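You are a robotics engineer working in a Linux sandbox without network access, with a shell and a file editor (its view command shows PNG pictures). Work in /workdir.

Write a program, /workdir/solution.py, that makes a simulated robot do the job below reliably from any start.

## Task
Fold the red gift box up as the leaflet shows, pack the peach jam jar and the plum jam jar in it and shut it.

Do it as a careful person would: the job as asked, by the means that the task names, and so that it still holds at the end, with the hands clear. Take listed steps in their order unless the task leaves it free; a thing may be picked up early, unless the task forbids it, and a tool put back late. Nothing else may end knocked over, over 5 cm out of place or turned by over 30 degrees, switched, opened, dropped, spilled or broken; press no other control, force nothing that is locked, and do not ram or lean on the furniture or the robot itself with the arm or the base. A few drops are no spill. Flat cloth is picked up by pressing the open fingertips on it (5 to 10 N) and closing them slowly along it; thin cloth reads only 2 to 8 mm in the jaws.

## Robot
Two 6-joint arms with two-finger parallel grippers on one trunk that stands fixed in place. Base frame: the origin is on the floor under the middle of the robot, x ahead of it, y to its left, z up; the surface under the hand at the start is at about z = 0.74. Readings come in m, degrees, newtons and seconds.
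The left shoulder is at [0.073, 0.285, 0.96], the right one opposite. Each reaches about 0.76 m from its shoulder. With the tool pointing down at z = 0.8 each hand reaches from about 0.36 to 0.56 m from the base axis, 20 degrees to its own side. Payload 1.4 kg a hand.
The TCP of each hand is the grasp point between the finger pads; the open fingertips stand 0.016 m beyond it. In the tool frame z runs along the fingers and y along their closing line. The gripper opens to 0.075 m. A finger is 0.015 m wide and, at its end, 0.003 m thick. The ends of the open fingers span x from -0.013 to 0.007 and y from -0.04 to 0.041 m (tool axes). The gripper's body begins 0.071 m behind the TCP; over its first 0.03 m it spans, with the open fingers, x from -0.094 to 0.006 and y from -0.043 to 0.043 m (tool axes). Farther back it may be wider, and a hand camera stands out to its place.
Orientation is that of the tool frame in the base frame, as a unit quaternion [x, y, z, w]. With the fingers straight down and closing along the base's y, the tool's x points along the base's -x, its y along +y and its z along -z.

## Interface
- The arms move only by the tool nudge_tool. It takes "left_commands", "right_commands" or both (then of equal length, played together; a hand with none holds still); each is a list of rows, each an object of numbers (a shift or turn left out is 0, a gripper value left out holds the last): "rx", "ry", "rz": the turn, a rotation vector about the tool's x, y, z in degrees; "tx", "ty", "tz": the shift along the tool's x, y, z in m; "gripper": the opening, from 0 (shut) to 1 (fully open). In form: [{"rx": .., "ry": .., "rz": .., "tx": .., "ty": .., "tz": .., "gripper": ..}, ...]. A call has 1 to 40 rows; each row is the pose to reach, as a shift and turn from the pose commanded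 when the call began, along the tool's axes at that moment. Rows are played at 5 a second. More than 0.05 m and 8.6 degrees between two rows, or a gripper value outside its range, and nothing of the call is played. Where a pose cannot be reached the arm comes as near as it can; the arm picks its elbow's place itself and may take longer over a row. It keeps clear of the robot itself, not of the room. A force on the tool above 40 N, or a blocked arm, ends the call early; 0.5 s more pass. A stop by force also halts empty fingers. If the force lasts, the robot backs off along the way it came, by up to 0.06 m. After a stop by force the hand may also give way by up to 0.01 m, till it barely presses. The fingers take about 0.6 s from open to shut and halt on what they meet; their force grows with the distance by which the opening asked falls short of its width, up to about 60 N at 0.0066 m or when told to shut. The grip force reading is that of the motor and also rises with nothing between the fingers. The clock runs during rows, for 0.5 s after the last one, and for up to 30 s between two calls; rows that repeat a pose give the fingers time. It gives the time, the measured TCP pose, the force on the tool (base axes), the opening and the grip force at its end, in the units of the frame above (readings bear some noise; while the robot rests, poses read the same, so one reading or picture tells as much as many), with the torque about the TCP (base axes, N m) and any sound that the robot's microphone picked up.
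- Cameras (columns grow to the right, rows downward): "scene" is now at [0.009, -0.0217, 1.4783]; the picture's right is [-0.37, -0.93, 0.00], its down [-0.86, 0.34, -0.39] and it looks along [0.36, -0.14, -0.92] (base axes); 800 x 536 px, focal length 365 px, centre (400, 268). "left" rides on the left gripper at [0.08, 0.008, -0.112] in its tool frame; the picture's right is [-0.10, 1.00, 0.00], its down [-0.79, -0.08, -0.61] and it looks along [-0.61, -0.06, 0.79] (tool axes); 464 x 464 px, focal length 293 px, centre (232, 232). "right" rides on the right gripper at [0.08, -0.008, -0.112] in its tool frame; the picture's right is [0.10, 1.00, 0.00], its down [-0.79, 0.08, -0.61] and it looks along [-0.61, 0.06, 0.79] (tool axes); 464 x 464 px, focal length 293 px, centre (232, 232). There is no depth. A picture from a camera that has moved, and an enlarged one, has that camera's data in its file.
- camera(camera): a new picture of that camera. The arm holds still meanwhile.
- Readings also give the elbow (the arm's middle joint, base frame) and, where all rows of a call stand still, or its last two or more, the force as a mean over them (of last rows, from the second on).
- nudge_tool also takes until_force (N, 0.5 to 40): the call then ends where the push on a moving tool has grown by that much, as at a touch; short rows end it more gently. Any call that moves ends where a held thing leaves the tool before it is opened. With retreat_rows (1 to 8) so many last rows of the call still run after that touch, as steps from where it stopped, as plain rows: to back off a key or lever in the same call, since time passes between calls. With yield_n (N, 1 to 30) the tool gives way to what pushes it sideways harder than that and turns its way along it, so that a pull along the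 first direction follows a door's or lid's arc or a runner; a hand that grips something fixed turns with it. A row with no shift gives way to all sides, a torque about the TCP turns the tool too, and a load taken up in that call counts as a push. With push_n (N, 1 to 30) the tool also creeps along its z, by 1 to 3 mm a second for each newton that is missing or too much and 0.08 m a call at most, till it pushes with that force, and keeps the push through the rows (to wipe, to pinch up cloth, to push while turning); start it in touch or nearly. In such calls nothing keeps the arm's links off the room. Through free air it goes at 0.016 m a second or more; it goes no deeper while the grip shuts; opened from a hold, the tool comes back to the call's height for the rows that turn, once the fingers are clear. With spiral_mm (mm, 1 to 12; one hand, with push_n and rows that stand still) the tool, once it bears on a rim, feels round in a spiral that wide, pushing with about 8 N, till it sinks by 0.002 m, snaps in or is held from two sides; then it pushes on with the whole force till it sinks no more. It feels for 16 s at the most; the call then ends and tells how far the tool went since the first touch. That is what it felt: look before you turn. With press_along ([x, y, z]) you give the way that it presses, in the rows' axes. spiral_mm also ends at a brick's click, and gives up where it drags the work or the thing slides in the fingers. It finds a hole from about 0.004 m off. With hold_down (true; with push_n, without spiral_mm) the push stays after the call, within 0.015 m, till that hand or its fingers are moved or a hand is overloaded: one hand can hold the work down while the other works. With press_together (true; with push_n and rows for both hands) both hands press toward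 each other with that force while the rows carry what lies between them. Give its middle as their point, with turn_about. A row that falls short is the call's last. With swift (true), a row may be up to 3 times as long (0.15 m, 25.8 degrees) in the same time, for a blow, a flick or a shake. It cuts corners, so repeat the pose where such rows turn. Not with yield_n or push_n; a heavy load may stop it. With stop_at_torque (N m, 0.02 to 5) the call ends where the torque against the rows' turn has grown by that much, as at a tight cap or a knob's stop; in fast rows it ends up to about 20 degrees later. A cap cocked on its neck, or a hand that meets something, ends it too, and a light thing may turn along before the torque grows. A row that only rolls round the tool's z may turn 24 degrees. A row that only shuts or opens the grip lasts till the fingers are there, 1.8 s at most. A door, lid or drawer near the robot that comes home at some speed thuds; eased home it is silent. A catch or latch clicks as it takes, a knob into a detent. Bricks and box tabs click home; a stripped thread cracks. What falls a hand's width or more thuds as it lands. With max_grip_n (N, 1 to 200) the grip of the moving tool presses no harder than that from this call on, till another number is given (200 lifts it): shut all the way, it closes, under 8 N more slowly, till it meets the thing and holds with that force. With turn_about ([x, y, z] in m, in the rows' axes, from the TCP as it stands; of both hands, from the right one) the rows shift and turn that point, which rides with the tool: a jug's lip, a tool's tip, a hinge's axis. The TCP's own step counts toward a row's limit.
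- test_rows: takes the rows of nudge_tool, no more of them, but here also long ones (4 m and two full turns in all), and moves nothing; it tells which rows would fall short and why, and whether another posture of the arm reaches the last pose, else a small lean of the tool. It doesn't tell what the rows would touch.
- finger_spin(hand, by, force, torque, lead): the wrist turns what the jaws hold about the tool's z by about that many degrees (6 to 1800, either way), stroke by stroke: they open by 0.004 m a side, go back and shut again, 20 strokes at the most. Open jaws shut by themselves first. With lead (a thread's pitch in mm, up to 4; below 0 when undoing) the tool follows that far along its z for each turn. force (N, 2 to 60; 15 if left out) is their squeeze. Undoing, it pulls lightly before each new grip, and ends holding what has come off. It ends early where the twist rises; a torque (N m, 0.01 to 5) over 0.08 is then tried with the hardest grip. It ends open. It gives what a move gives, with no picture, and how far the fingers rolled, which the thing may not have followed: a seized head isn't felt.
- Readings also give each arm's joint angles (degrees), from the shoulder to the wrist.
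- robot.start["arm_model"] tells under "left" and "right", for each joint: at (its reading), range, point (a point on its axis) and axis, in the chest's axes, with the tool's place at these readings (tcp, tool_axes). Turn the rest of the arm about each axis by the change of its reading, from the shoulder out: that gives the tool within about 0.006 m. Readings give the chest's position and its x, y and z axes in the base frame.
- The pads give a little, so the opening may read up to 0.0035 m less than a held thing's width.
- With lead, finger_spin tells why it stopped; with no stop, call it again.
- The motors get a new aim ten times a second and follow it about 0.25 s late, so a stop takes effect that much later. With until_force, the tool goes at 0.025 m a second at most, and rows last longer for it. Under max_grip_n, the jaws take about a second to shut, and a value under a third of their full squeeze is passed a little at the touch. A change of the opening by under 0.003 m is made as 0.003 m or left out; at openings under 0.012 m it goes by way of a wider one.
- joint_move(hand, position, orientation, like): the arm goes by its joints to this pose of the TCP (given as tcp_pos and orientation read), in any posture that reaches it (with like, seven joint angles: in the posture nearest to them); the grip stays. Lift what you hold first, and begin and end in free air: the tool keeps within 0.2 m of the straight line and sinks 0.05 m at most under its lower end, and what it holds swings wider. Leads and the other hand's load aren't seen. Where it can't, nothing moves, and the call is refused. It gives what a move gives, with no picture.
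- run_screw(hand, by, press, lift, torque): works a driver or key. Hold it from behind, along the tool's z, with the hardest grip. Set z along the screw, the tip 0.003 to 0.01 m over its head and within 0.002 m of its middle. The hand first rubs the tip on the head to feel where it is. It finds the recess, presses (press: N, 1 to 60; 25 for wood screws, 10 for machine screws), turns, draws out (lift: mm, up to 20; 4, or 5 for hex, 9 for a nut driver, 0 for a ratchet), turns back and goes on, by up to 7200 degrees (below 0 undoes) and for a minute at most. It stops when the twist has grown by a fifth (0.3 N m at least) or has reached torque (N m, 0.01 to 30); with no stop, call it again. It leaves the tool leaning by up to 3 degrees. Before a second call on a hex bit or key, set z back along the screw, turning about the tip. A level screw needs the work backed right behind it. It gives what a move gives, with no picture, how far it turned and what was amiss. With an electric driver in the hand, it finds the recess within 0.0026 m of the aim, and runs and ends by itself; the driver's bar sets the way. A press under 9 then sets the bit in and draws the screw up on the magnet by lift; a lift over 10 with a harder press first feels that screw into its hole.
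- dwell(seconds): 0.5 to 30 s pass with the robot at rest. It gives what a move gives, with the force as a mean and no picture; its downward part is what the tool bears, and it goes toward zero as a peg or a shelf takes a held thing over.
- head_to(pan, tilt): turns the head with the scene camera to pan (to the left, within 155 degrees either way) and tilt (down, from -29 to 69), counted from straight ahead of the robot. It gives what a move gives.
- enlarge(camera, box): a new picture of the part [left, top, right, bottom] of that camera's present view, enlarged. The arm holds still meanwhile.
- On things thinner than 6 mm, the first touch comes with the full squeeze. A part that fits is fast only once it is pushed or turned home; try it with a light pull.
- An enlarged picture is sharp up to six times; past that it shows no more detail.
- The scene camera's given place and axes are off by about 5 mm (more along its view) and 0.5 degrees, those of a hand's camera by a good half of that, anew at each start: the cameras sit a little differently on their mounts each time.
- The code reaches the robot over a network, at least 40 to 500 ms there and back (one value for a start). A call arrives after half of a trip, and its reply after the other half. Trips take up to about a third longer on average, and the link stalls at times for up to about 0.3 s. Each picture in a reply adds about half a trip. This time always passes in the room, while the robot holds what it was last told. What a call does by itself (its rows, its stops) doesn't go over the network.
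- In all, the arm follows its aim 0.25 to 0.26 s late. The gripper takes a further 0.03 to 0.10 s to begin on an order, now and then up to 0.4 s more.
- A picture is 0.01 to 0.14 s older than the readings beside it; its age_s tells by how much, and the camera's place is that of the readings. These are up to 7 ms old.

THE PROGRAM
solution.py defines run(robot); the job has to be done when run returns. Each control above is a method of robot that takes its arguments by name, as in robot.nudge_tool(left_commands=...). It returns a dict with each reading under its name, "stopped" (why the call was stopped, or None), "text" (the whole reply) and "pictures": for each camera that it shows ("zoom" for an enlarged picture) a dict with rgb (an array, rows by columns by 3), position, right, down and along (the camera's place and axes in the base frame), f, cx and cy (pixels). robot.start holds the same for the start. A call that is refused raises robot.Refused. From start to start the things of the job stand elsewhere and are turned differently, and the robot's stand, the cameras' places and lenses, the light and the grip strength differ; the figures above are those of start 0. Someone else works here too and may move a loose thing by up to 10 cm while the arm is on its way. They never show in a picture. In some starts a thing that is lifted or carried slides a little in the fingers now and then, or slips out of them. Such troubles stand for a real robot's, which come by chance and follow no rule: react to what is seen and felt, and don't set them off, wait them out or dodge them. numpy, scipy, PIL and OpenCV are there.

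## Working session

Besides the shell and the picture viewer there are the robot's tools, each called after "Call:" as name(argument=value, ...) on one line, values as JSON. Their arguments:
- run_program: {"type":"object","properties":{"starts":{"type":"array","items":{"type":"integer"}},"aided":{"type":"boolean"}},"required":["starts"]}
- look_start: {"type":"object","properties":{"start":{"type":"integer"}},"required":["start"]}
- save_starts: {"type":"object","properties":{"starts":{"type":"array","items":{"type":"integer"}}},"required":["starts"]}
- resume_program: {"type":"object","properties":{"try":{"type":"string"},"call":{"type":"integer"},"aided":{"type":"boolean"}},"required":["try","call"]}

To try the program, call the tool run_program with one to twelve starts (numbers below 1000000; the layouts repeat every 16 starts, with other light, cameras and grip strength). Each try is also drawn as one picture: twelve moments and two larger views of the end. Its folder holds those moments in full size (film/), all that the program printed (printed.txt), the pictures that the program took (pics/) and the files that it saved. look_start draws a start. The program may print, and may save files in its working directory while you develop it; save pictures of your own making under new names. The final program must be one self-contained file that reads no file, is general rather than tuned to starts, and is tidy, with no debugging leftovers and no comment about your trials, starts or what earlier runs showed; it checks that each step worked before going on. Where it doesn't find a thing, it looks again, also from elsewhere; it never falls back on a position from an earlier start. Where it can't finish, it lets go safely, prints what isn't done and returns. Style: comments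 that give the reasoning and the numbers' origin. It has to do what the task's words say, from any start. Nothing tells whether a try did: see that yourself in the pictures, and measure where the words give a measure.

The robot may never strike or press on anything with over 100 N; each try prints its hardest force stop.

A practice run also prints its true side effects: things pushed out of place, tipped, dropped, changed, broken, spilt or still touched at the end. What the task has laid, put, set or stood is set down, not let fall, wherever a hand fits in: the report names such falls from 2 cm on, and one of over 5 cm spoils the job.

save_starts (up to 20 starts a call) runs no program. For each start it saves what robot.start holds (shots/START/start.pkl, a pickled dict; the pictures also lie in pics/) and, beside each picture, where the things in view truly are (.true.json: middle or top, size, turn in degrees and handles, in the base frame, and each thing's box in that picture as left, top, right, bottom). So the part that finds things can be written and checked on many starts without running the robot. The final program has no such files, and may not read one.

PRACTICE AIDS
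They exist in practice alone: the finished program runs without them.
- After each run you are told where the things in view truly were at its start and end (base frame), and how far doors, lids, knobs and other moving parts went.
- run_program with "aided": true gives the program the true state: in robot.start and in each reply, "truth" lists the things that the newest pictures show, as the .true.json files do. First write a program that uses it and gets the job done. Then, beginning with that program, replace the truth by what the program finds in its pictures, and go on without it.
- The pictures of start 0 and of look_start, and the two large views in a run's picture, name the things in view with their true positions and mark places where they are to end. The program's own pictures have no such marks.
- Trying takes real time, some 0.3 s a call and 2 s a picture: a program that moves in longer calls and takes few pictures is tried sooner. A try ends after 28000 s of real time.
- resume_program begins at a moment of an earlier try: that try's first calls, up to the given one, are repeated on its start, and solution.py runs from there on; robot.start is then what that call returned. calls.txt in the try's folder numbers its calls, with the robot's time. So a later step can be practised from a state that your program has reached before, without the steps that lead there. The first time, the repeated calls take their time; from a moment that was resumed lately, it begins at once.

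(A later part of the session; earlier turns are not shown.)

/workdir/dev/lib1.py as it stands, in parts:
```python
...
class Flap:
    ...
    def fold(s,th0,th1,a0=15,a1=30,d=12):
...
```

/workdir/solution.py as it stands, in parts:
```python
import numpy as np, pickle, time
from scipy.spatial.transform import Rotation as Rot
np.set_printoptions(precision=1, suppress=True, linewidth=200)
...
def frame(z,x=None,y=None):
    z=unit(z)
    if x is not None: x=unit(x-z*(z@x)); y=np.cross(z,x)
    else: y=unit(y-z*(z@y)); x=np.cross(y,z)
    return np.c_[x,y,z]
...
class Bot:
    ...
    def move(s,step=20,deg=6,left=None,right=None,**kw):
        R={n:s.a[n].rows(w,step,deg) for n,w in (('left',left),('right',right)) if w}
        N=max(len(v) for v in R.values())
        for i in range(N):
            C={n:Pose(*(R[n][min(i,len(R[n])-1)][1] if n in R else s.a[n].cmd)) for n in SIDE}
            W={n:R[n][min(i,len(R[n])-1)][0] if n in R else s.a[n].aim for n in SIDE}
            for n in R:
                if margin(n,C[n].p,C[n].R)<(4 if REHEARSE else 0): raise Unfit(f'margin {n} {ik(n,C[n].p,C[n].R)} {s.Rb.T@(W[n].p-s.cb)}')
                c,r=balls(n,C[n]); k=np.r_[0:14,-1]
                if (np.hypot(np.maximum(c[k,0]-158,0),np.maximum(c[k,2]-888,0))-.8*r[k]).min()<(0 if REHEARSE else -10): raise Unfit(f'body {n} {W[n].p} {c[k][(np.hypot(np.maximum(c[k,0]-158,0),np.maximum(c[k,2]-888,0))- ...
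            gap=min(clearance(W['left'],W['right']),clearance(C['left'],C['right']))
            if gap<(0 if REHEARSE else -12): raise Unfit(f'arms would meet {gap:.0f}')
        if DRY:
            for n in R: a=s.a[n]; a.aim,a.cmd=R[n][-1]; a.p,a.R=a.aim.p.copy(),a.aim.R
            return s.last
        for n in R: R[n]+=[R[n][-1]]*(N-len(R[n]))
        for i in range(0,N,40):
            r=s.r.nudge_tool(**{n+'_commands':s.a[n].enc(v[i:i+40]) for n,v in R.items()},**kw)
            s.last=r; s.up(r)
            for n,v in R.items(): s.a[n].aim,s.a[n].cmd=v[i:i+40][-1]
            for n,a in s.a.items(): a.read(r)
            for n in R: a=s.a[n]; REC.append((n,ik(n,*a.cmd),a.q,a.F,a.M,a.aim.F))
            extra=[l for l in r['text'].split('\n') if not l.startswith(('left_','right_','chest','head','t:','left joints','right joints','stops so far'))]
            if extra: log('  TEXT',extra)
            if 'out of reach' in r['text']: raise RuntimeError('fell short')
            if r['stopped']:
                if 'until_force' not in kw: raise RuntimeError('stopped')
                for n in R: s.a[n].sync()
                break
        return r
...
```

```bash
cd /workdir; grep -v "^rest\|^brace\|^table" runs/039_start2/log.txt | sed 's/ top[LR]=-\?1//g;s/ innerL=29 innerR=26//' | cut -c1-200; ls runs/039_start2/pics
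```

```text
cal 2 /workdir/runs/039_start2
resync left [ 0.3 -0.2  0. ] 164.8
resync right [ 0.4  0.4 -0.1] 165.6
FIT (25, 30)
FIT (0,)
lifted r t189/60 tip [188.2  -1.2  65.3] err [-39.4  -1.2   6. ] F [0.3 0.8 0. ] w0 | bearL=93 bearR=92 fearL=92 fearR=92 innerR=26 | box [0. 0.] -94.0 0
after r t191/65 tip [247.1  -0.1  58. ] err [-1.5 -0.1 -1.3] F [0.9 0.4 0.7] w0 | bearL=93 bearR=92 fearL=92 fearR=92 innerR=26 | box [0. 0.] -94.0 0
FIT (25, 30)
FIT (0,)
lifted l t221/131 tip [-177.6    1.2   64.3] err [50.   1.2  5. ] F [-0.8 -2.  -0.9] w0 | bearL=93 bearR=92 fearL=92 fearR=92 | box [4. 0.] -93.0 0
after l t223/136 tip [-251.2    3.1   57.5] err [ 1.3 -1.1 -1.8] F [0.4 2.1 0.5] w0 | bearL=93 bearR=92 fearL=92 fearR=92 | box [0. 0.] -93.0 0
FIT (0,)
lifted l t234/167 tip [-184.6   -0.8   66.5] err [43.  -0.8  7.2] F [-1.4 -1.5  0.5] w0 | bearL=93 bearR=92 fearL=92 fearR=92 innerL=65 outerL=14 | box [0. 0.] -93.0 0
after l t235/172 tip [-246.9   -0.5   57.9] err [ 1.7 -0.5 -1.3] F [ 0.  -0.4  0.5] w0 | bearL=93 bearR=92 fearL=92 fearR=92 innerL=29 | box [0. 0.] -93.0 0
FIT (0, 50)
pinched 56.1 r t250/199 tip [90.9 96.9 33.8] err [1.9 0.4 0.3] F [ 0.4 -0.3 -0.8] w2 | bearL=93 bearR=90 fearR=92 innerR=26 | box [-2.  1.] -93.0 1
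cranked 50 r t254/213 tip [75.7 34.4 57.1] err [5.1 6.7 4.4] F [1.8 3.4 6. ] w2 | back=51 bearL=93 bearR=92 fearR=92 innerR=26 | box [-12. -23.] -93.0 0
FIT (6, 50)
pinched 55.9 l t260/239 tip [-90.   56.6  52.1] err [-1.  -1.1 -0.6] F [ 0.7  0.2 -0.3] w2 | back=51 bearL=91 fearR=92 | box [0. 0.] -93.0 0
cranked 93 l t268/266 tip [-98.7  18.6  43.1] err [9.9 4.2 3.4] F [1.7 2.2 4.6] w2 | back=92 bearL=84 fearL=92 outerL=2 | box [-6.  5.] -87.0 2
back done l t277/283 tip [-519.5  -77.7  213.9] err [ 0.3  0.3 -1.1] F [ 1.3 -1.1 -1. ] w0 | bearR=92 fearL=90 fearR=92 | box [0. 0.] -85.0 37
FIT (2, -15)
pinched 37.3 l t284/297 tip [-88.5 -96.9  34.6] err [ 0.5 -0.4  1.1] F [0.6 0.1 0.3] w0 | back=36 bearL=84 bearR=92 fearL=92 fearR=92 front=1 innerL=29 | box [19.  2.] -79.0 23
cranked 17 l t287/301 tip [-110.8  -74.8   30.5] err [ -2.1   6.9 -13.3] F [-0.7 -1.   0.4] w0 | back=37 bearL=84 bearR=92 fearL=92 fearR=92 innerL=29 | box [20. -3.] -79.0 0
FIT (23, -15)
pinched 55.6 r t293/311 tip [ 89.1 -86.1  45. ] err [ 0.1 -0.7  1.2] F [-0.5 -0.2  0.7] w2 | back=36 bearR=91 fearL=92 fearR=90 | box [-3.  1.] -79.0 0
cranked 55 r t301/332 tip [ 80.2 -51.1  51.2] err [10.2 -4.6 -1.4] F [ 2.2 -3.5  4.7] w2 | back=37 bearR=91 fearL=92 fearR=94 front=39 | box [-5.  6.] -81.0 0
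FIT (23, -15)
pinched 56.4 l t306/349 tip [-89.1 -52.6  53.9] err [-0.1  0.6  1.3] F [-0.2 -1.2  1.8] w2 | back=37 bearL=84 fearL=90 fearR=94 front=39 | box [0. 0.] -81.0 0
cranked 93 l t313/374 tip [-101.3  -21.1   39.9] err [7.8 0.2 0.1] F [-0.9 -2.2  3.8] w2 | back=37 bearL=84 fearL=85 fearR=92 front=76 | box [-5. -4.] -85.0 0
pin A r t320/401 tip [91.  -0.2 73.1] err [0.3 0.3 1.7] F [ 0.4  0.7 16.1] w67 | back=37 bearR=91 fearL=84 fearR=92 front=76 | box [0. 0.] -85.0 0
pin A alone r t323/408 tip [89.3  6.6 71.4] err [-1.3  7.1 -0.1] F [0.1 0.5 9.7] w67 | back=37 bearR=91 fearL=84 fearR=94 front=83 | box [0. 0.] -85.0 0
FIT (2,)
pinched 56.4 l t329/422 tip [-89.8  68.1  50.2] err [-0.8 -1.2 -1. ] F [ 1.2 -0.1  0.8] w2 | back=37 bearR=91 fearL=84 fearR=94 front=84 | box [-0. -1.] -85.0 0
cranked 94 l t332/433 tip [-86.3  22.3  45.3] err [2.7 0.5 6.1] F [-1.7  0.2 11.7] w2 | back=91 bearR=91 fearL=84 fearR=94 front=86 innerL=29 lid=-2 wingR=-1 | box [-0. -1.] -85.0 0
  TEXT ['the right forearm leant on something, up to 15 N']
pin both r t334/442 tip [81.9 15.6 67.8] err [-7.6 15.6  1.8] F [ 2.4 -3.9  3.9] w67 | back=90 bearR=91 fearL=84 fearR=92 innerL=29 lid=-13 wingR=-5 | box [-0. -1.] -85.0 0
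  TEXT ['the right forearm leant on something, up to 14 N']
  TEXT ['the right forearm leant on something, up to 14 N']
pin alone r t337/451 tip [ 99.9 -33.5  28.8] err [ 10.4 -33.5 -37.2] F [-0.4  0.   0. ] w68 | back=42 bearR=75 fearL=77 fearR=56 front=45 wingR=-1 | box [ 6. -6.] -85.0 0
dwell r t337/460 tip [ 99.9 -33.5  28.8] err [ 10.4 -33.5 -37.2] F [-0.4  0.   0. ] w68 | back=42 bearL=89 bearR=75 fearL=77 fearR=56 front=45 | box [ 6. -6.] -85.0 0
dwell r t337/466 tip [ 99.9 -33.5  28.8] err [ 10.4 -33.5 -37.2] F [-0.4  0.   0. ] w68 | back=42 bearL=89 bearR=75 fearL=77 fearR=56 front=45 | box [ 5. -7.] -85.0 0
dwell r t337/475 tip [ 99.9 -33.5  28.8] err [ 10.4 -33.5 -37.2] F [-0.4  0.   0. ] w68 | back=42 bearL=89 bearR=75 fearL=77 fearR=56 front=45 | box [ 5. -7.] -85.0 0
081_scene.json
081_scene.png
086_scene.json
086_scene.png
099_scene.json
099_scene.png
116_scene.json
116_scene.png
121_scene.json
121_scene.png
131_scene.json
131_scene.png
135_scene.json
135_scene.png
140_scene.json
140_scene.png
149_scene.json
149_scene.png
158_scene.json
158_scene.png
159_zoom.json
159_zoom.png
160_scene.json
160_scene.png
171_zoom.json
171_zoom.png
175_zoom.json
175_zoom.png
```

View /workdir/runs/039_start2/film.png

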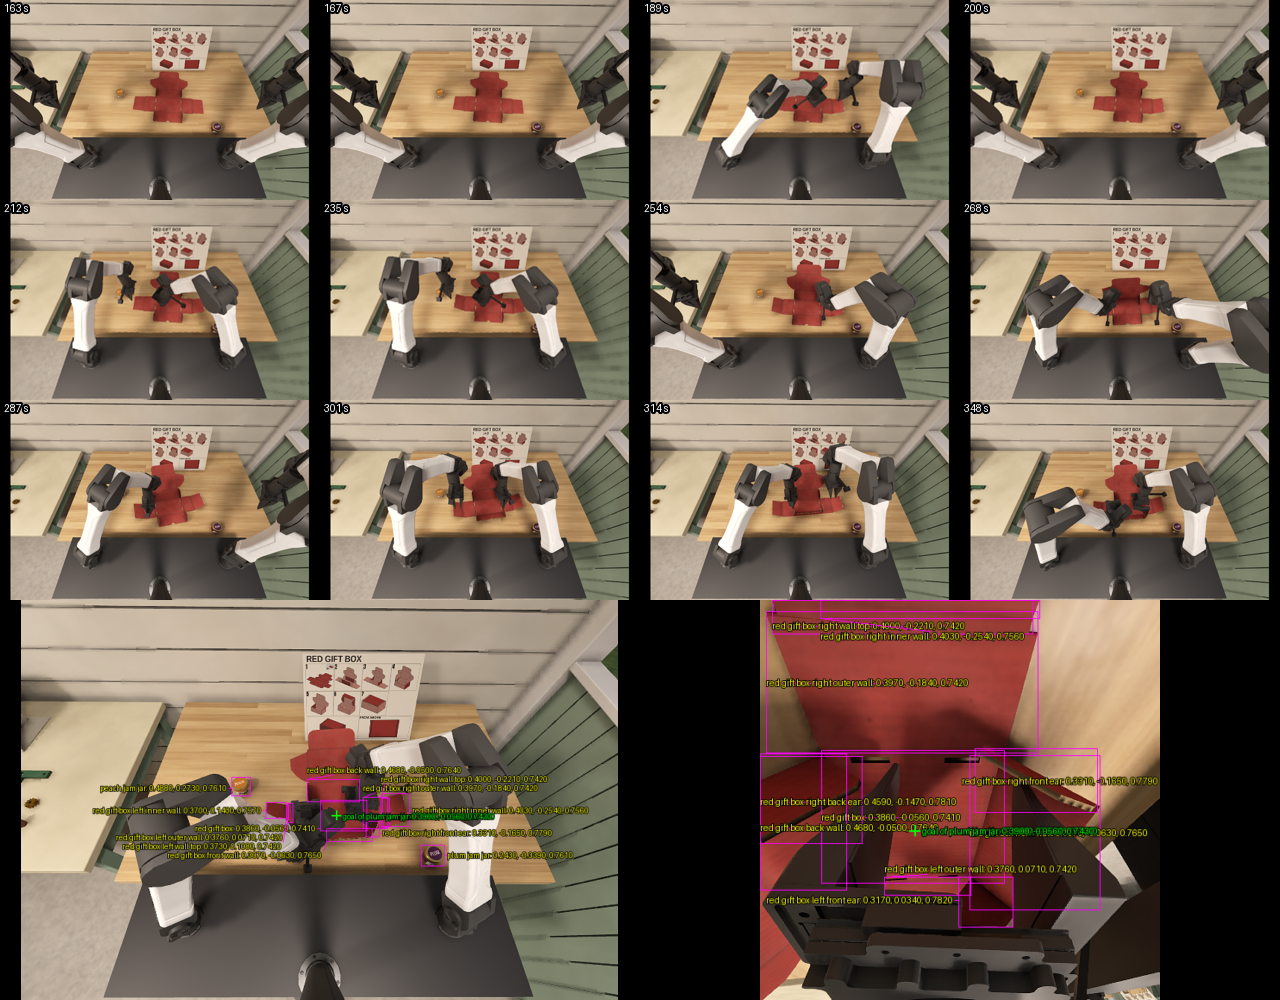

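```bash
cd /workdir
cat > dev/core.py <<'E'
import numpy as np
import cv2
from scipy.spatial.transform import Rotation

# Lengths are in mm, angles in degrees and forces in N throughout.
X, Y, Z = np.eye(3)
TABLE = 740.0
SIDE = {'left': -1, 'right': 1}
OTHER = {'left': 'right', 'right': 'left'}


class Unfit(Exception):
    """A planned motion cannot be played."""


class Failed(Exception):
    """A step did not give the result that it should."""


# ---------------------------------------------------------------- geometry

def sind(a):
    return np.sin(np.radians(a))


def cosd(a):
    return np.cos(np.radians(a))


def wrap(a):
    return (a + 180) % 360 - 180


def unit(v):
    return np.asarray(v, float) / np.linalg.norm(v)


def cross(a, b):
    return np.array([a[1] * b[2] - a[2] * b[1], a[2] * b[0] - a[0] * b[2], a[0] * b[1] - a[1] * b[0]])


def turn(axis, deg):
    x, y, z = axis
    c, s = cosd(deg), sind(deg)
    k = 1 - c
    return np.array([[c + k * x * x, k * x * y - s * z, k * x * z + s * y],
                     [k * x * y + s * z, c + k * y * y, k * y * z - s * x],
                     [k * x * z - s * y, k * y * z + s * x, c + k * z * z]])


def rotvec(R):
    return np.degrees(Rotation.from_matrix(R).as_rotvec())


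def spin(w):
    size = np.linalg.norm(w)
    return turn(np.asarray(w) / size, size) if size > 1e-9 else np.eye(3)


def upright(camera):
    """Tool axes with the fingers straight down and the camera on the given side."""
    return np.c_[camera, cross(-Z, camera), -Z]


# ---------------------------------------------------------------- the box
# The blank's outline, measured in enlarged pictures. u runs along the front wall, v from the
# front wall to the lid. Each panel: name, parent, a point and the axis of its crease, outline.

CARD = 3.0


def panel_table():
    def whole(half):
        return half + [(-u, v) for u, v in half[::-1]]

    ear = [(90, 59.5), (138, 59.5), (142, 63.5), (142, 106.5), (117.3, 120.7), (90, 122.3)]
    wing = [(82, 127.2), (91, 128.3), (100, 131.5), (108.5, 136.8), (121, 147), (131.5, 160),
            (140.6, 173.2), (140.6, 207.2), (82, 228)]
    tuck = [(77.2, 234.3), (77.2, 275), (75.9, 282.4), (70.8, 290), (63.9, 294.8), (55.8, 296.5)]
    table = [('floor', None, (0, 0), X, whole([(93.3, -56.5), (93.3, 56.5)])),
             ('front', 'floor', (0, -56.5), -X, whole([(90, -56.5), (90, -124.4)])),
             ('back', 'floor', (0, 56.5), X, whole([(90, 56.5), (90, 124.6)])),
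             ('lid', 'back', (0, 124.6), X, whole([(82.3, 124.6), (82.3, 234.3)])),
             ('tuck', 'lid', (0, 234.3), X, whole(tuck))]
    for side, s in SIDE.items():
        for name, parent, u, outline in (
                ('front ear', 'front', 90, [(u, -v) for u, v in ear]),
                ('back ear', 'back', 90, ear),
                ('outer', 'floor', 93.3, [(93.3, -58.3), (161.3, -58.3), (161.3, 58.3), (93.3, 58.3)]),
                ('top', side + ' outer', 161.3, [(161.3, -54), (168.1, -53.7), (168.1, 53.7), (161.3, 54)]),
                ('inner', side + ' top', 168.1, [(168.1, -53.7), (233.6, -50.6), (233.6, 50.6), (168.1, 53.7)]),
                ('wing', 'lid', 82, wing)):
            table.append((side + ' ' + name, parent, (u * s, 0), -s * Y, [(s * a, b) for a, b in outline]))
    return table


def sides_of(outline):
    """Outward normals and offsets of a convex outline's sides, padded to twelve."""
    a = np.array(outline, float)
    d = np.roll(a, -1, 0) - a
    n = np.c_[d[:, 1], -d[:, 0]] / np.linalg.norm(d, axis=1)[:, None]
    n *= np.sign(((a - a.mean(0)) * n).sum(1))[:, None]
    return np.resize(np.c_[n, (a * n).sum(1)], (12, 3))


PANELS = panel_table()
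PANEL = {p[0]: i for i, p in enumerate(PANELS)}
PARENT = [PANEL.get(p[1]) for p in PANELS]
HINGE = np.array([(*p[2], CARD / 2) for p in PANELS])
AXIS = np.array([p[3] for p in PANELS])
OUTLINE = [np.array(p[4], float) for p in PANELS]
SIDES = np.array([sides_of(p[4]) for p in PANELS])


def rest_angle(most):
    """Where a crease comes to rest: it is elastic up to 13 degrees and keeps 58 % of the rest."""
    return np.sign(most) * 0.58 * max(abs(most) - 13, 0)


class Box:
    """The floor's place and all crease angles. Never changed; the methods give new ones."""

    def __init__(self, R, t, angles=None):
        self.R, self.t = R, np.array(t, float)
        self.angles = np.zeros(len(PANELS)) if angles is None else angles
        self.U, self.V = R[:, 0], R[:, 1]
        self.yaw = np.degrees(np.arctan2(R[1, 0], R[0, 0]))
        self._frames = None

    def __getitem__(self, name):
        return self.angles[PANEL[name]]

    def frames(self):
        """For each panel the rotation and shift from blank coordinates to the base frame."""
        if self._frames is None:
            R, t = [self.R], [self.t]
            for i in range(1, len(PANELS)):
                r, j = turn(AXIS[i], self.angles[i]), PARENT[i]
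                R.append(R[j] @ r)
                t.append(t[j] + R[j] @ (HINGE[i] - r @ HINGE[i]))
            self._frames = np.array(R), np.array(t)
        return self._frames

    def at(self, u, v, z=0.0, on='floor'):
        R, t = self.frames()
        return R[PANEL[on]] @ (u, v, z) + t[PANEL[on]]

    def axes(self, name):
        return self.frames()[0][PANEL[name]]

    def folded(self, changes):
        angles = self.angles.copy()
        for name, angle in changes.items():
            angles[PANEL[name]] = angle
        return Box(self.R, self.t, angles)

    def placed(self, x, y, yaw):
        return Box(turn(Z, yaw), (x, y, TABLE), self.angles)

    def turned(self, R, about):
        return Box(R @ self.R, about + R @ (self.t - about), self.angles)

    def corners(self):
        R, t = self.frames()
        return np.vstack([o @ R[i][:, :2].T + t[i] for i, o in enumerate(OUTLINE)])

    def distance(self, points):
        """Distance of each point from the nearest panel."""
        R, t = self.frames()
        local = (points - t[:, None]) @ R
        beside = (local[..., :2] @ SIDES[..., :2].transpose(0, 2, 1) - SIDES[:, None, :, 2]).max(2)
        above = np.abs(local[..., 2] - CARD / 2) - CARD / 2
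        return np.hypot(np.maximum(beside, 0), np.maximum(above, 0)).min(0)


# ---------------------------------------------------------------- the arms
# Link lengths and joint ranges are those of robot.start["arm_model"]. Poses here are those of
# the fingertips, TIP beyond the TCP.

TIP = 16.0
FLANGE = np.array([[0, 0, 1.0], [0, 1, 0], [-1, 0, 0]])
WRIST_TO_TIP = np.array([44, 0, 166.4 + TIP])
LOWEST = np.array([-148, -88, 2, -88, 2, -118.0])
HIGHEST = np.array([173, 118, 175, 88, 178, 118.0])
MASS = np.array([1.2, 0.9, 0.4, 0.35, 0.7])
STIFFNESS = np.radians([80, 80, 80, 10, 10, 10.0])   # N m per degree of lag behind the command
FLEX = np.array([0.05, 0.05, 0.12, 0.7, 0.3, 0])     # degrees per N m that the readings miss


def chain(hand, q):
    """Fingertip, tool axes, and a point and the axis of each joint."""
    s = SIDE[hand]
    p, R, points, axes = np.array([60, -300 * s, 960.0]), np.eye(3), [], []
    links = ((s * Z, 0, (20, 0, 0)), (Y, 0, (0, 0, 264)), (Y, -90, (245, 0, 60)), (Y, 0, (73.9, 0, 0)),
             (-s * Z, -90, (0, 0, 0)), (s * X, 0, (0, 0, 0)))
    for angle, (axis, zero, link) in zip(q, links):
        points.append(p)
        axes.append(R @ axis)
        R = R @ turn(axis, angle + zero)
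        p = p + R @ link
    R = R @ FLANGE
    return p + R @ WRIST_TO_TIP, R, np.array(points), np.array(axes)


def joints(hand, p, R):
    """Joint angles for a fingertip pose, elbow up."""
    s = SIDE[hand]
    wrist = p - R @ WRIST_TO_TIP - (60, -300 * s, 960)
    heading = np.arctan2(wrist[1], wrist[0])
    M = turn(Z, -np.degrees(heading)) @ R @ FLANGE.T
    yaw, pitch = np.arcsin(np.clip(M[1, 0], -1, 1)), np.arctan2(-M[2, 0], M[0, 0])
    roll = np.arctan2(-M[1, 2], M[1, 1])
    out, up = np.hypot(*wrist[:2]) - 20 - 73.9 * np.cos(pitch), wrist[2] + 73.9 * np.sin(pitch)
    a, b, d = 264, np.hypot(245, 60), np.hypot(out, up)
    if not 40 < d < a + b - 2:
        raise Unfit('out of reach')
    shoulder = np.pi / 2 - np.arctan2(up, out) - np.arccos((a * a + d * d - b * b) / (2 * a * d))
    elbow = np.pi - np.arccos((a * a + b * b - d * d) / (2 * a * b)) + np.arctan2(60, 245)
    return np.degrees([s * heading, shoulder, elbow, pitch - shoulder - elbow + np.pi / 2,
                       np.pi / 2 - s * yaw, s * roll])


def weight_torque(R, points, axes):
    P = points
    middles = np.array([(P[1] + P[2]) / 2, (P[2] + P[3]) / 2, (P[3] + P[4]) / 2, P[4], P[4] + R[:, 2] * 60])
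    first = (0, 0, 1, 2, 3, 4)
    return np.array([cross(MASS[k:] @ (middles[k:] - P[j]), -9.81 * Z) @ axes[j]
                     for j, k in enumerate(first)]) / 1000


# The hand as balls (x, y, z, radius in the fingertip frame), from its pictures: a finger is a
# blade that widens at 42 degrees away from the camera; then come the rail, motor and camera.
FINGER = np.array([(x, r, -d, r) for d, r, xs in (
    (2, 1.6, (4, -5)), (12, 2.2, (3, -5, -13)), (24, 3, (2, -10, -23)), (38, 4.5, (1, -16, -33)),
    (52, 7, (-1, -22, -43)), (64, 9.5, (-4, -28, -52))) for x in xs])
BODY = np.array([(x, y, -84, 14) for x in (-8, -32, -56, -80) for y in (-31, -10, 10, 31)]
                + [(-44, 0, -115, 34), (-44, 0, -145, 38), (10, 0, -130, 12), (32, 0, -132, 12),
                   (54, 0, -132, 12), (88, 0, -133, 24)])
ARM_RADII = np.array([44, 38, 50, 48, 45, 45, 55, 65, 55, 45, 45, 45, 45.0])
BLADES = 16   # so many of the first balls are the parts of the fingers that are meant to touch


def shape(hand, q, opening):
    """Middles and radii of the balls that fill an arm."""
    p, R, P, A = chain(hand, q)
    one = FINGER + (0, opening / 2, 0, 0)
    tool = np.vstack([np.stack([one, one * (1, -1, 1, 1)], 1).reshape(-1, 4), BODY])
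    f = np.linspace(0, 1, 6)[:, None]
    middles = np.vstack([p + tool[:, :3] @ R.T, P[4], P[4] + cross(P[4] - P[3], A[3]) * 0.96,
                         P[3] + (P[2] - P[3]) * f, P[2] + (P[1] - P[2]) * f[1:]])
    return middles, np.r_[tool[:, 3], ARM_RADII]


class Pose:
    """Fingertip place, tool axes, opening, the force to exert, and the box as it should then be."""

    def __init__(self, p, R, opening=0.0, force=(0, 0, 0), box=None):
        self.p, self.R, self.opening = np.array(p, float), R, opening
        self.force, self.box = np.array(force, float), box

    def but(self, shift=0.0, opening=None, force=None, box=None):
        return Pose(self.p + shift, self.R, self.opening if opening is None else opening,
                    self.force if force is None else force, box)

    def back(self, by, opening=None):
        return self.but(-self.R[:, 2] * by, opening, (0, 0, 0))

    def towards(self, other, f):
        return Pose(self.p + (other.p - self.p) * f, self.R @ spin(rotvec(self.R.T @ other.R) * f),
                    self.opening + (other.opening - self.opening) * f,
                    self.force + (other.force - self.force) * f, other.box if f > 0.5 else self.box)


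class Arm:
    """Turns wanted true poses into commands, and readings into true poses."""

    def __init__(self, name, reply):
        self.name, self.offsets = name, np.zeros(6)
        self.aim = Pose(np.zeros(3), np.eye(3), reply[name + '_grip_width'] * 1000)
        self.read(reply)
        self.settle()

    def deflection(self, q, force):
        """What the true joint angles have over the read ones, and the joints' load."""
        p, R, points, axes = chain(self.name, q)
        load = np.cross(axes, p - points) @ force / 1000
        return self.offsets + FLEX * (weight_torque(R, points, axes) - load), load

    def read(self, reply):
        R = Rotation.from_quat(reply[self.name + '_orientation']).as_matrix()
        self.q = joints(self.name, np.array(reply[self.name + '_tcp_pos']) * 1000 + R[:, 2] * TIP, R)
        self.force = np.array(reply[self.name + '_wrist_force'])
        self.width = reply[self.name + '_grip_width'] * 1000
        self.p, self.R = chain(self.name, self.q + self.deflection(self.q, self.aim.force)[0])[:2]

    def settle(self):
        """After a stop the robot makes the measured pose its command."""
        self.command, self.aim = self.q, Pose(self.p, self.R, self.aim.opening)

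    def solve(self, pose):
        """True and commanded joint angles. The soft joints push by lagging behind the command."""
        q = joints(self.name, pose.p, pose.R)
        extra, load = self.deflection(q, pose.force)
        return q, q - extra + load / STIFFNESS

    def rows(self, poses, step, deg):
        out, before, (p0, R0) = [], self.aim, chain(self.name, self.command)[:2]
        for pose in poses:
            end = self.solve(pose)
            p1, R1 = chain(self.name, end[1])[:2]
            count = int(max(np.linalg.norm(p1 - p0) / step, np.linalg.norm(rotvec(R0.T @ R1)) / deg)) + 1
            for i in range(1, count):
                between = before.towards(pose, i / count)
                out.append((between, *self.solve(between)))
            out.append((pose, *end))
            before, p0, R0 = pose, p1, R1
        return out

    def encode(self, rows):
        p0, R0 = chain(self.name, self.command)[:2]
        out = []
        for pose, _, command in rows:
            p, R = chain(self.name, command)[:2]
            shift = R0.T @ (p - R[:, 2] * TIP - p0 + R0[:, 2] * TIP) / 1000
            values = (*shift, *rotvec(R0.T @ R), np.clip(pose.opening / 75, 0, 1))
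            out.append(dict(zip(('tx', 'ty', 'tz', 'rx', 'ry', 'rz', 'gripper'), map(float, values))))
        return out

    def swing(self, poses):
        """Way points that join the poses by turning the joints evenly."""
        out, q0 = [], joints(self.name, self.aim.p, self.aim.R)
        for pose in poses:
            q1 = joints(self.name, pose.p, pose.R)
            count = int((np.abs(q1 - q0) / (5, 5, 5, 6, 6, 7)).max()) + 1
            out += [Pose(*chain(self.name, q0 + (q1 - q0) * i / count)[:2], pose.opening)
                    for i in range(1, count + 1)]
            q0 = q1
        return out


PARK = {name: Pose((270, -470 * s, 955), upright(turn(Z, -20 * s) @ -X)) for name, s in SIDE.items()}
JAR_RADIUS, JAR_HEIGHT = 27.0, 42.0


class Bot:
    """Both arms and what is known of the table. Every step is rehearsed before it is played."""

    def __init__(self, robot):
        self.robot, self.reply = robot, robot.start
        self.arms = {name: Arm(name, robot.start) for name in SIDE}
        self.box, self.jars, self.room = None, {}, 580.0
        self.rehearsing = False
        self.heard = ''

    def first(self, step, options):
        """Plays step(*option) with the first option that passes a rehearsal."""
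        why = 'no option'
        for option in options:
            saved = [dict(vars(a)) for a in self.arms.values()], self.box, self.jars, self.rehearsing
            self.rehearsing = True
            try:
                result, why = step(*option), None
            except Unfit as error:
                why = str(error)
            if saved[3] and not why:
                return result
            for arm, state in zip(self.arms.values(), saved[0]):
                vars(arm).update(state)
            self.box, self.jars, self.rehearsing = saved[1:]
            trace(self, step, option, why)
            if not why:
                return step(*option)
        raise Unfit(why)

    def check(self, state, moving, box, touch):
        """Raises Unfit if the arms in this state would meet anything."""
        slack = 0 if self.rehearsing else 1
        true = {n: shape(n, q, pose.opening) for n, (pose, q, _) in state.items()}
        told = {n: shape(n, command, pose.opening) for n, (pose, _, command) in state.items()}
        for n in moving:
            _, q, command = state[n]
            if min((command - LOWEST).min(), (HIGHEST - command).min()) < 4 - 4 * slack:
                raise Unfit('joint limit')
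            # The robot keeps commanded poses out of its own body, x < 158 below z = 888.
            c, r = (a[:-9] for a in told[n])
            if (np.hypot(np.maximum(c[:, 0] - 158, 0), np.maximum(c[:, 2] - 888, 0)) - 0.85 * r).min() < -8 * slack:
                raise Unfit('own body')
            if not self.rehearsing:
                continue
            # A joint that lags by some 12 degrees counts as blocked.
            if np.abs(command + self.arms[n].offsets - q).max() > 11.3:
                raise Unfit('wrist load')
            c, r = (a[BLADES if touch else 0:] for a in true[n])
            if (c[:, 2] - r).min() < TABLE + 2:
                raise Unfit('table')
            if (c[:, 0] + r - 0.2 * (c[:, 2] - TABLE)).max() > self.room:
                raise Unfit('leaflet')
            if box and (box.distance(c) - r).min() < (0.5 if touch else 4):
                raise Unfit('box')
            for jar in self.jars.values():
                beside = np.hypot(*(c - jar)[:, :2].T) - JAR_RADIUS
                if (np.hypot(np.maximum(beside, 0), np.maximum(c[:, 2] - jar[2] - JAR_HEIGHT, 0)) - r).min() < 5:
                    raise Unfit('jar')
        for shapes in (true, told):
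            (a, ra), (b, rb) = shapes.values()
            if (np.linalg.norm(a[:, None] - b, axis=2) - ra[:, None] - rb).min() < 8 - 16 * slack:
                raise Unfit('other arm')

    def move(self, paths, step=20, deg=6, touch=True, **options):
        """Plays a list of poses for each hand named in paths, in step with each other."""
        if self.rehearsing:
            step, deg = (40, 15) if touch else (25, 12)
        rows = {n: self.arms[n].rows(poses, step, deg) for n, poses in paths.items()}
        count = max(len(r) for r in rows.values())
        rows = {n: r + r[-1:] * (count - len(r)) for n, r in rows.items()}
        state = {n: (a.aim, joints(n, a.aim.p, a.aim.R), a.command) for n, a in self.arms.items()}
        box = self.box
        for i in range(count):
            for n in rows:
                state[n] = rows[n][i]
                box = state[n][0].box or box
            self.check(state, rows, box, touch)
        for i in range(0, count, 40):
            part = {n: r[i:i + 40] for n, r in rows.items()}
            orders = {} if self.rehearsing else {n + '_commands': self.arms[n].encode(r) for n, r in part.items()}
            for n, r in part.items():
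                arm = self.arms[n]
                arm.aim, arm.command = r[-1][0].but(), r[-1][2]
                arm.p, arm.R, arm.width = arm.aim.p, arm.aim.R, max(arm.aim.opening, CARD)
            if orders:
                self.note(self.robot.nudge_tool(**orders, **options), part)
        self.box = box

    def note(self, reply, moved=()):
        self.reply = reply
        self.heard += reply['text']
        for arm in self.arms.values():
            arm.read(reply)
        spy(self, reply)
        if moved and (reply['stopped'] or 'out of reach' in reply['text']):
            for n in moved:
                self.arms[n].settle()
            raise Failed(reply['stopped'] or 'the arm fell short')

    def go(self, n, poses, **options):
        self.move({n: poses}, **options)

    def travel(self, n, goal):
        """Takes a free hand through the air, over whatever is in the way."""
        arm, out = self.arms[n], -Y * SIDE[n]
        here = arm.aim.but(opening=min(arm.aim.opening, goal.opening), force=(0, 0, 0))
        routes = [[goal], [goal.but(Z * 35), goal], [here.but(Z * 45), goal.but(Z * 45), goal],
                  [here.back(40), goal.back(40), goal], [here.back(40), goal.but(out * 90 + Z * 40), goal],
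                  [here.but(out * 90 + Z * 40), goal.but(Z * 35), goal],
                  [here.but(out * 110 + Z * 20), goal.but(out * 110 + Z * 20), goal],
                  [here.but(Z * 60), PARK[n], goal.back(50), goal],
                  [here.back(50), PARK[n], goal.but(out * 90 + Z * 30), goal]]
        self.first(lambda via: self.go(n, arm.swing(via), step=48, deg=8.3, touch=False), [(r,) for r in routes])

    def park(self, *names):
        for n in names or SIDE:
            if np.linalg.norm(self.arms[n].aim.p - PARK[n].p) > 1:
                self.travel(n, PARK[n])

    def anchor(self, n):
        """Makes the robot's command for this arm the one that is kept here."""
        q = self.arms[n].command
        p, R = chain(n, q)[:2]
        self.note(self.robot.joint_move(hand=n, position=((p - R[:, 2] * TIP) / 1000).tolist(),
                                        orientation=Rotation.from_matrix(R).as_quat().tolist(),
                                        like=[float(a) for a in (*q[:2], 0, *q[2:])]))
E
cat > dev/truth.py <<'E'


# ---------------------------------------------------------------- DEV: truth and log
import os, time, pickle
np.set_printoptions(precision=1, suppress=True, linewidth=200)
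CAL={2:{'right':[-.8,-.35,-.2,1.1,-.29,2.1],'left':[.54,-.6,-.1,-.3,2.03,2.33]},13:{'right':[-.33,-.2,-.7,.75,.75,.58],'left':[.3,-2.3,2,-3.63,-.33,-1.53]}}
LOG=open('log.txt','w'); T0=time.time(); DRY=False; TRUE={}; ANG={}; FRESH=set()
def log(*a): print(*a,file=LOG); LOG.flush()
def trace(b,step,option,why):
    if '<lambda>' in step.__qualname__ and 'travel' in step.__qualname__: return
    if not why or (DRY and not b.rehearsing): log('   no' if why else 'FIT',step.__qualname__.replace('.<locals>',''),[o if isinstance(o,str) else np.round(o,1).tolist() if isinstance(o,(int,float,tuple,np.ndarray,np.number)) else '.' for o in option],why or '')
def spy(b,r):
    FRESH.clear()
    for t in r.get('truth',[]):
        k=t['name'].replace('red gift box ',''); TRUE[k]=t
        if 'now' in t:
            k=k.replace('wall top','top').replace(' wall','').replace('lid wing','wing').replace(' flap',''); ANG[k]=t['now']; FRESH.add(k)
    extra=[l for l in r.get('text','').split('\n') if l and not l.startswith(('left_','right_','chest','head','t:','left joints','right joints','stops so far'))]
    if extra and 'nudge' not in extra[0] and not r.get('pictures'): log('  TEXT',extra)
def angles(): return ' '.join('%s=%.0f'%(''.join(w[0] for w in k.split()).upper() if ' ' in k else k,ANG[k]) for k in sorted(FRESH) if abs(ANG[k])>1.6)
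def show(b,n,tag=''):
    if b.rehearsing or DRY: return
    a=b.arms[n]; t=TRUE['red gift box']; L=b.box.R.T
    log(tag,n[0],'t%.0f'%b.reply['t'],'tip',L@(a.p-b.box.t),'err',L@(a.p-a.aim.p),'F',L@a.force,'w%.1f/%.0f'%(a.width,b.reply[n+'_grip_force']),'|',angles(),'| box',(L@(np.array(t['centre'])*1000-b.box.t))[:2].round(0),round(wrap(t['yaw']-b.box.yaw)),t['tilt'])
def from_truth(b):
    t=TRUE['red gift box']; c=np.array(t['centre'])*1000
    b.box=(b.box or Box(np.eye(3),(0,0,0))).placed(c[0],c[1],t['yaw']).folded({k:ANG[k] for k in FRESH})
def look(b):
    if b.rehearsing or DRY: return
    r=b.robot.camera(camera='scene'); b.scene=r['pictures']['scene']; b.note(r); from_truth(b)
def zoom(b,P,half):
    if b.rehearsing or DRY: return
    c=b.scene; d=np.array(P)/1000-c['position']; z=d@c['along']
    x=d@c['right']/z*c['f']+c['cx']; y=d@c['down']/z*c['f']+c['cy']; h=half/1000/z*c['f']
    b.note(b.robot.enlarge(camera='scene',box=[int(max(0,x-h*1.49)),int(max(0,y-h)),int(min(800,x+h*1.49)),int(min(536,y+h))]))
def begin(robot,room=715):
    b=Bot(robot); start=int(os.getcwd().split('start')[-1]) if 'start' in os.getcwd() else 2
    for n,a in b.arms.items(): a.offsets=np.array(CAL[start][n]); a.read(robot.start); a.settle()
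    spy(b,robot.start); b.room=room
    if DRY: from_truth(b)
    b.park()
    if not DRY:
        b.anchor('left'); b.anchor('right'); robot.head_to(pan=0,tilt=60); look(b)
    b.jars={k.split()[0]:np.array([*(np.array(t['centre'][:2])*1000),TABLE]) for k,t in TRUE.items() if 'jar' in k}
    return b
E
cat > dev/dry.py <<'E'
import sys,pickle,json,os,collections,traceback,time,numpy as np
src=open('/workdir/solution.py').read(); os.chdir('/tmp'); G={}; exec(compile(src,'/workdir/solution.py','exec'),G); G['DRY']=True
st=pickle.load(open('/workdir/shots/2/start.pkl','rb')); st['truth']=json.load(open('/workdir/shots/2/pics/000_scene.true.json'))['things']
if len(sys.argv)>1:
    x,y,a=map(float,sys.argv[1:4]); st['truth'][0].update(centre=[x/1000,y/1000,.741],yaw=a); st['truth']=[t for t in st['truth'] if 'jar' not in t['name']]
class R:
    start=st; rows=0; calls=0
    def nudge_tool(s,**kw):
        for k,v in kw.items():
            if k.endswith('commands'):
                A=np.array([[0]*6]+[[r[c] for c in('tx','ty','tz','rx','ry','rz')] for r in v]); Rt=G['Rotation'].from_rotvec(A[:,3:],degrees=True)
                d=np.linalg.norm(np.diff(A[:,:3],axis=0),axis=1).max(); a=np.degrees((Rt[:-1].inv()*Rt[1:]).magnitude()).max()
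                if d>.05 or a>8.6: print('ROW TOO LONG',d,a)
        R.rows+=len(v) if isinstance(v,list) else max(len(x) for x in kw.values() if isinstance(x,list)); R.calls+=1
G['Bot'].note=lambda s,r,moved=():None
t0=time.time()
try: G['run'](R())
except Exception as e: print('Error',repr(e),[f.name for f in traceback.extract_tb(e.__traceback__) if f.name not in('first','<module>')][:8],traceback.extract_tb(e.__traceback__)[-1].lineno)
L=open('/tmp/log.txt').read().split('\n'); c=collections.Counter()
for l in L:
    if l.startswith('   no'): c[l.split()[1]+':'+l.split('] ')[-1]]+=1
    else:
        if c: print('    no',dict(c)); c.clear()
        print(l[:170])
print('rows',R.rows,'calls',R.calls,'sim~',R.rows*.2+R.calls*.9,'cpu %.0f'%(time.time()-t0))
E
```

```text
(no output)
```

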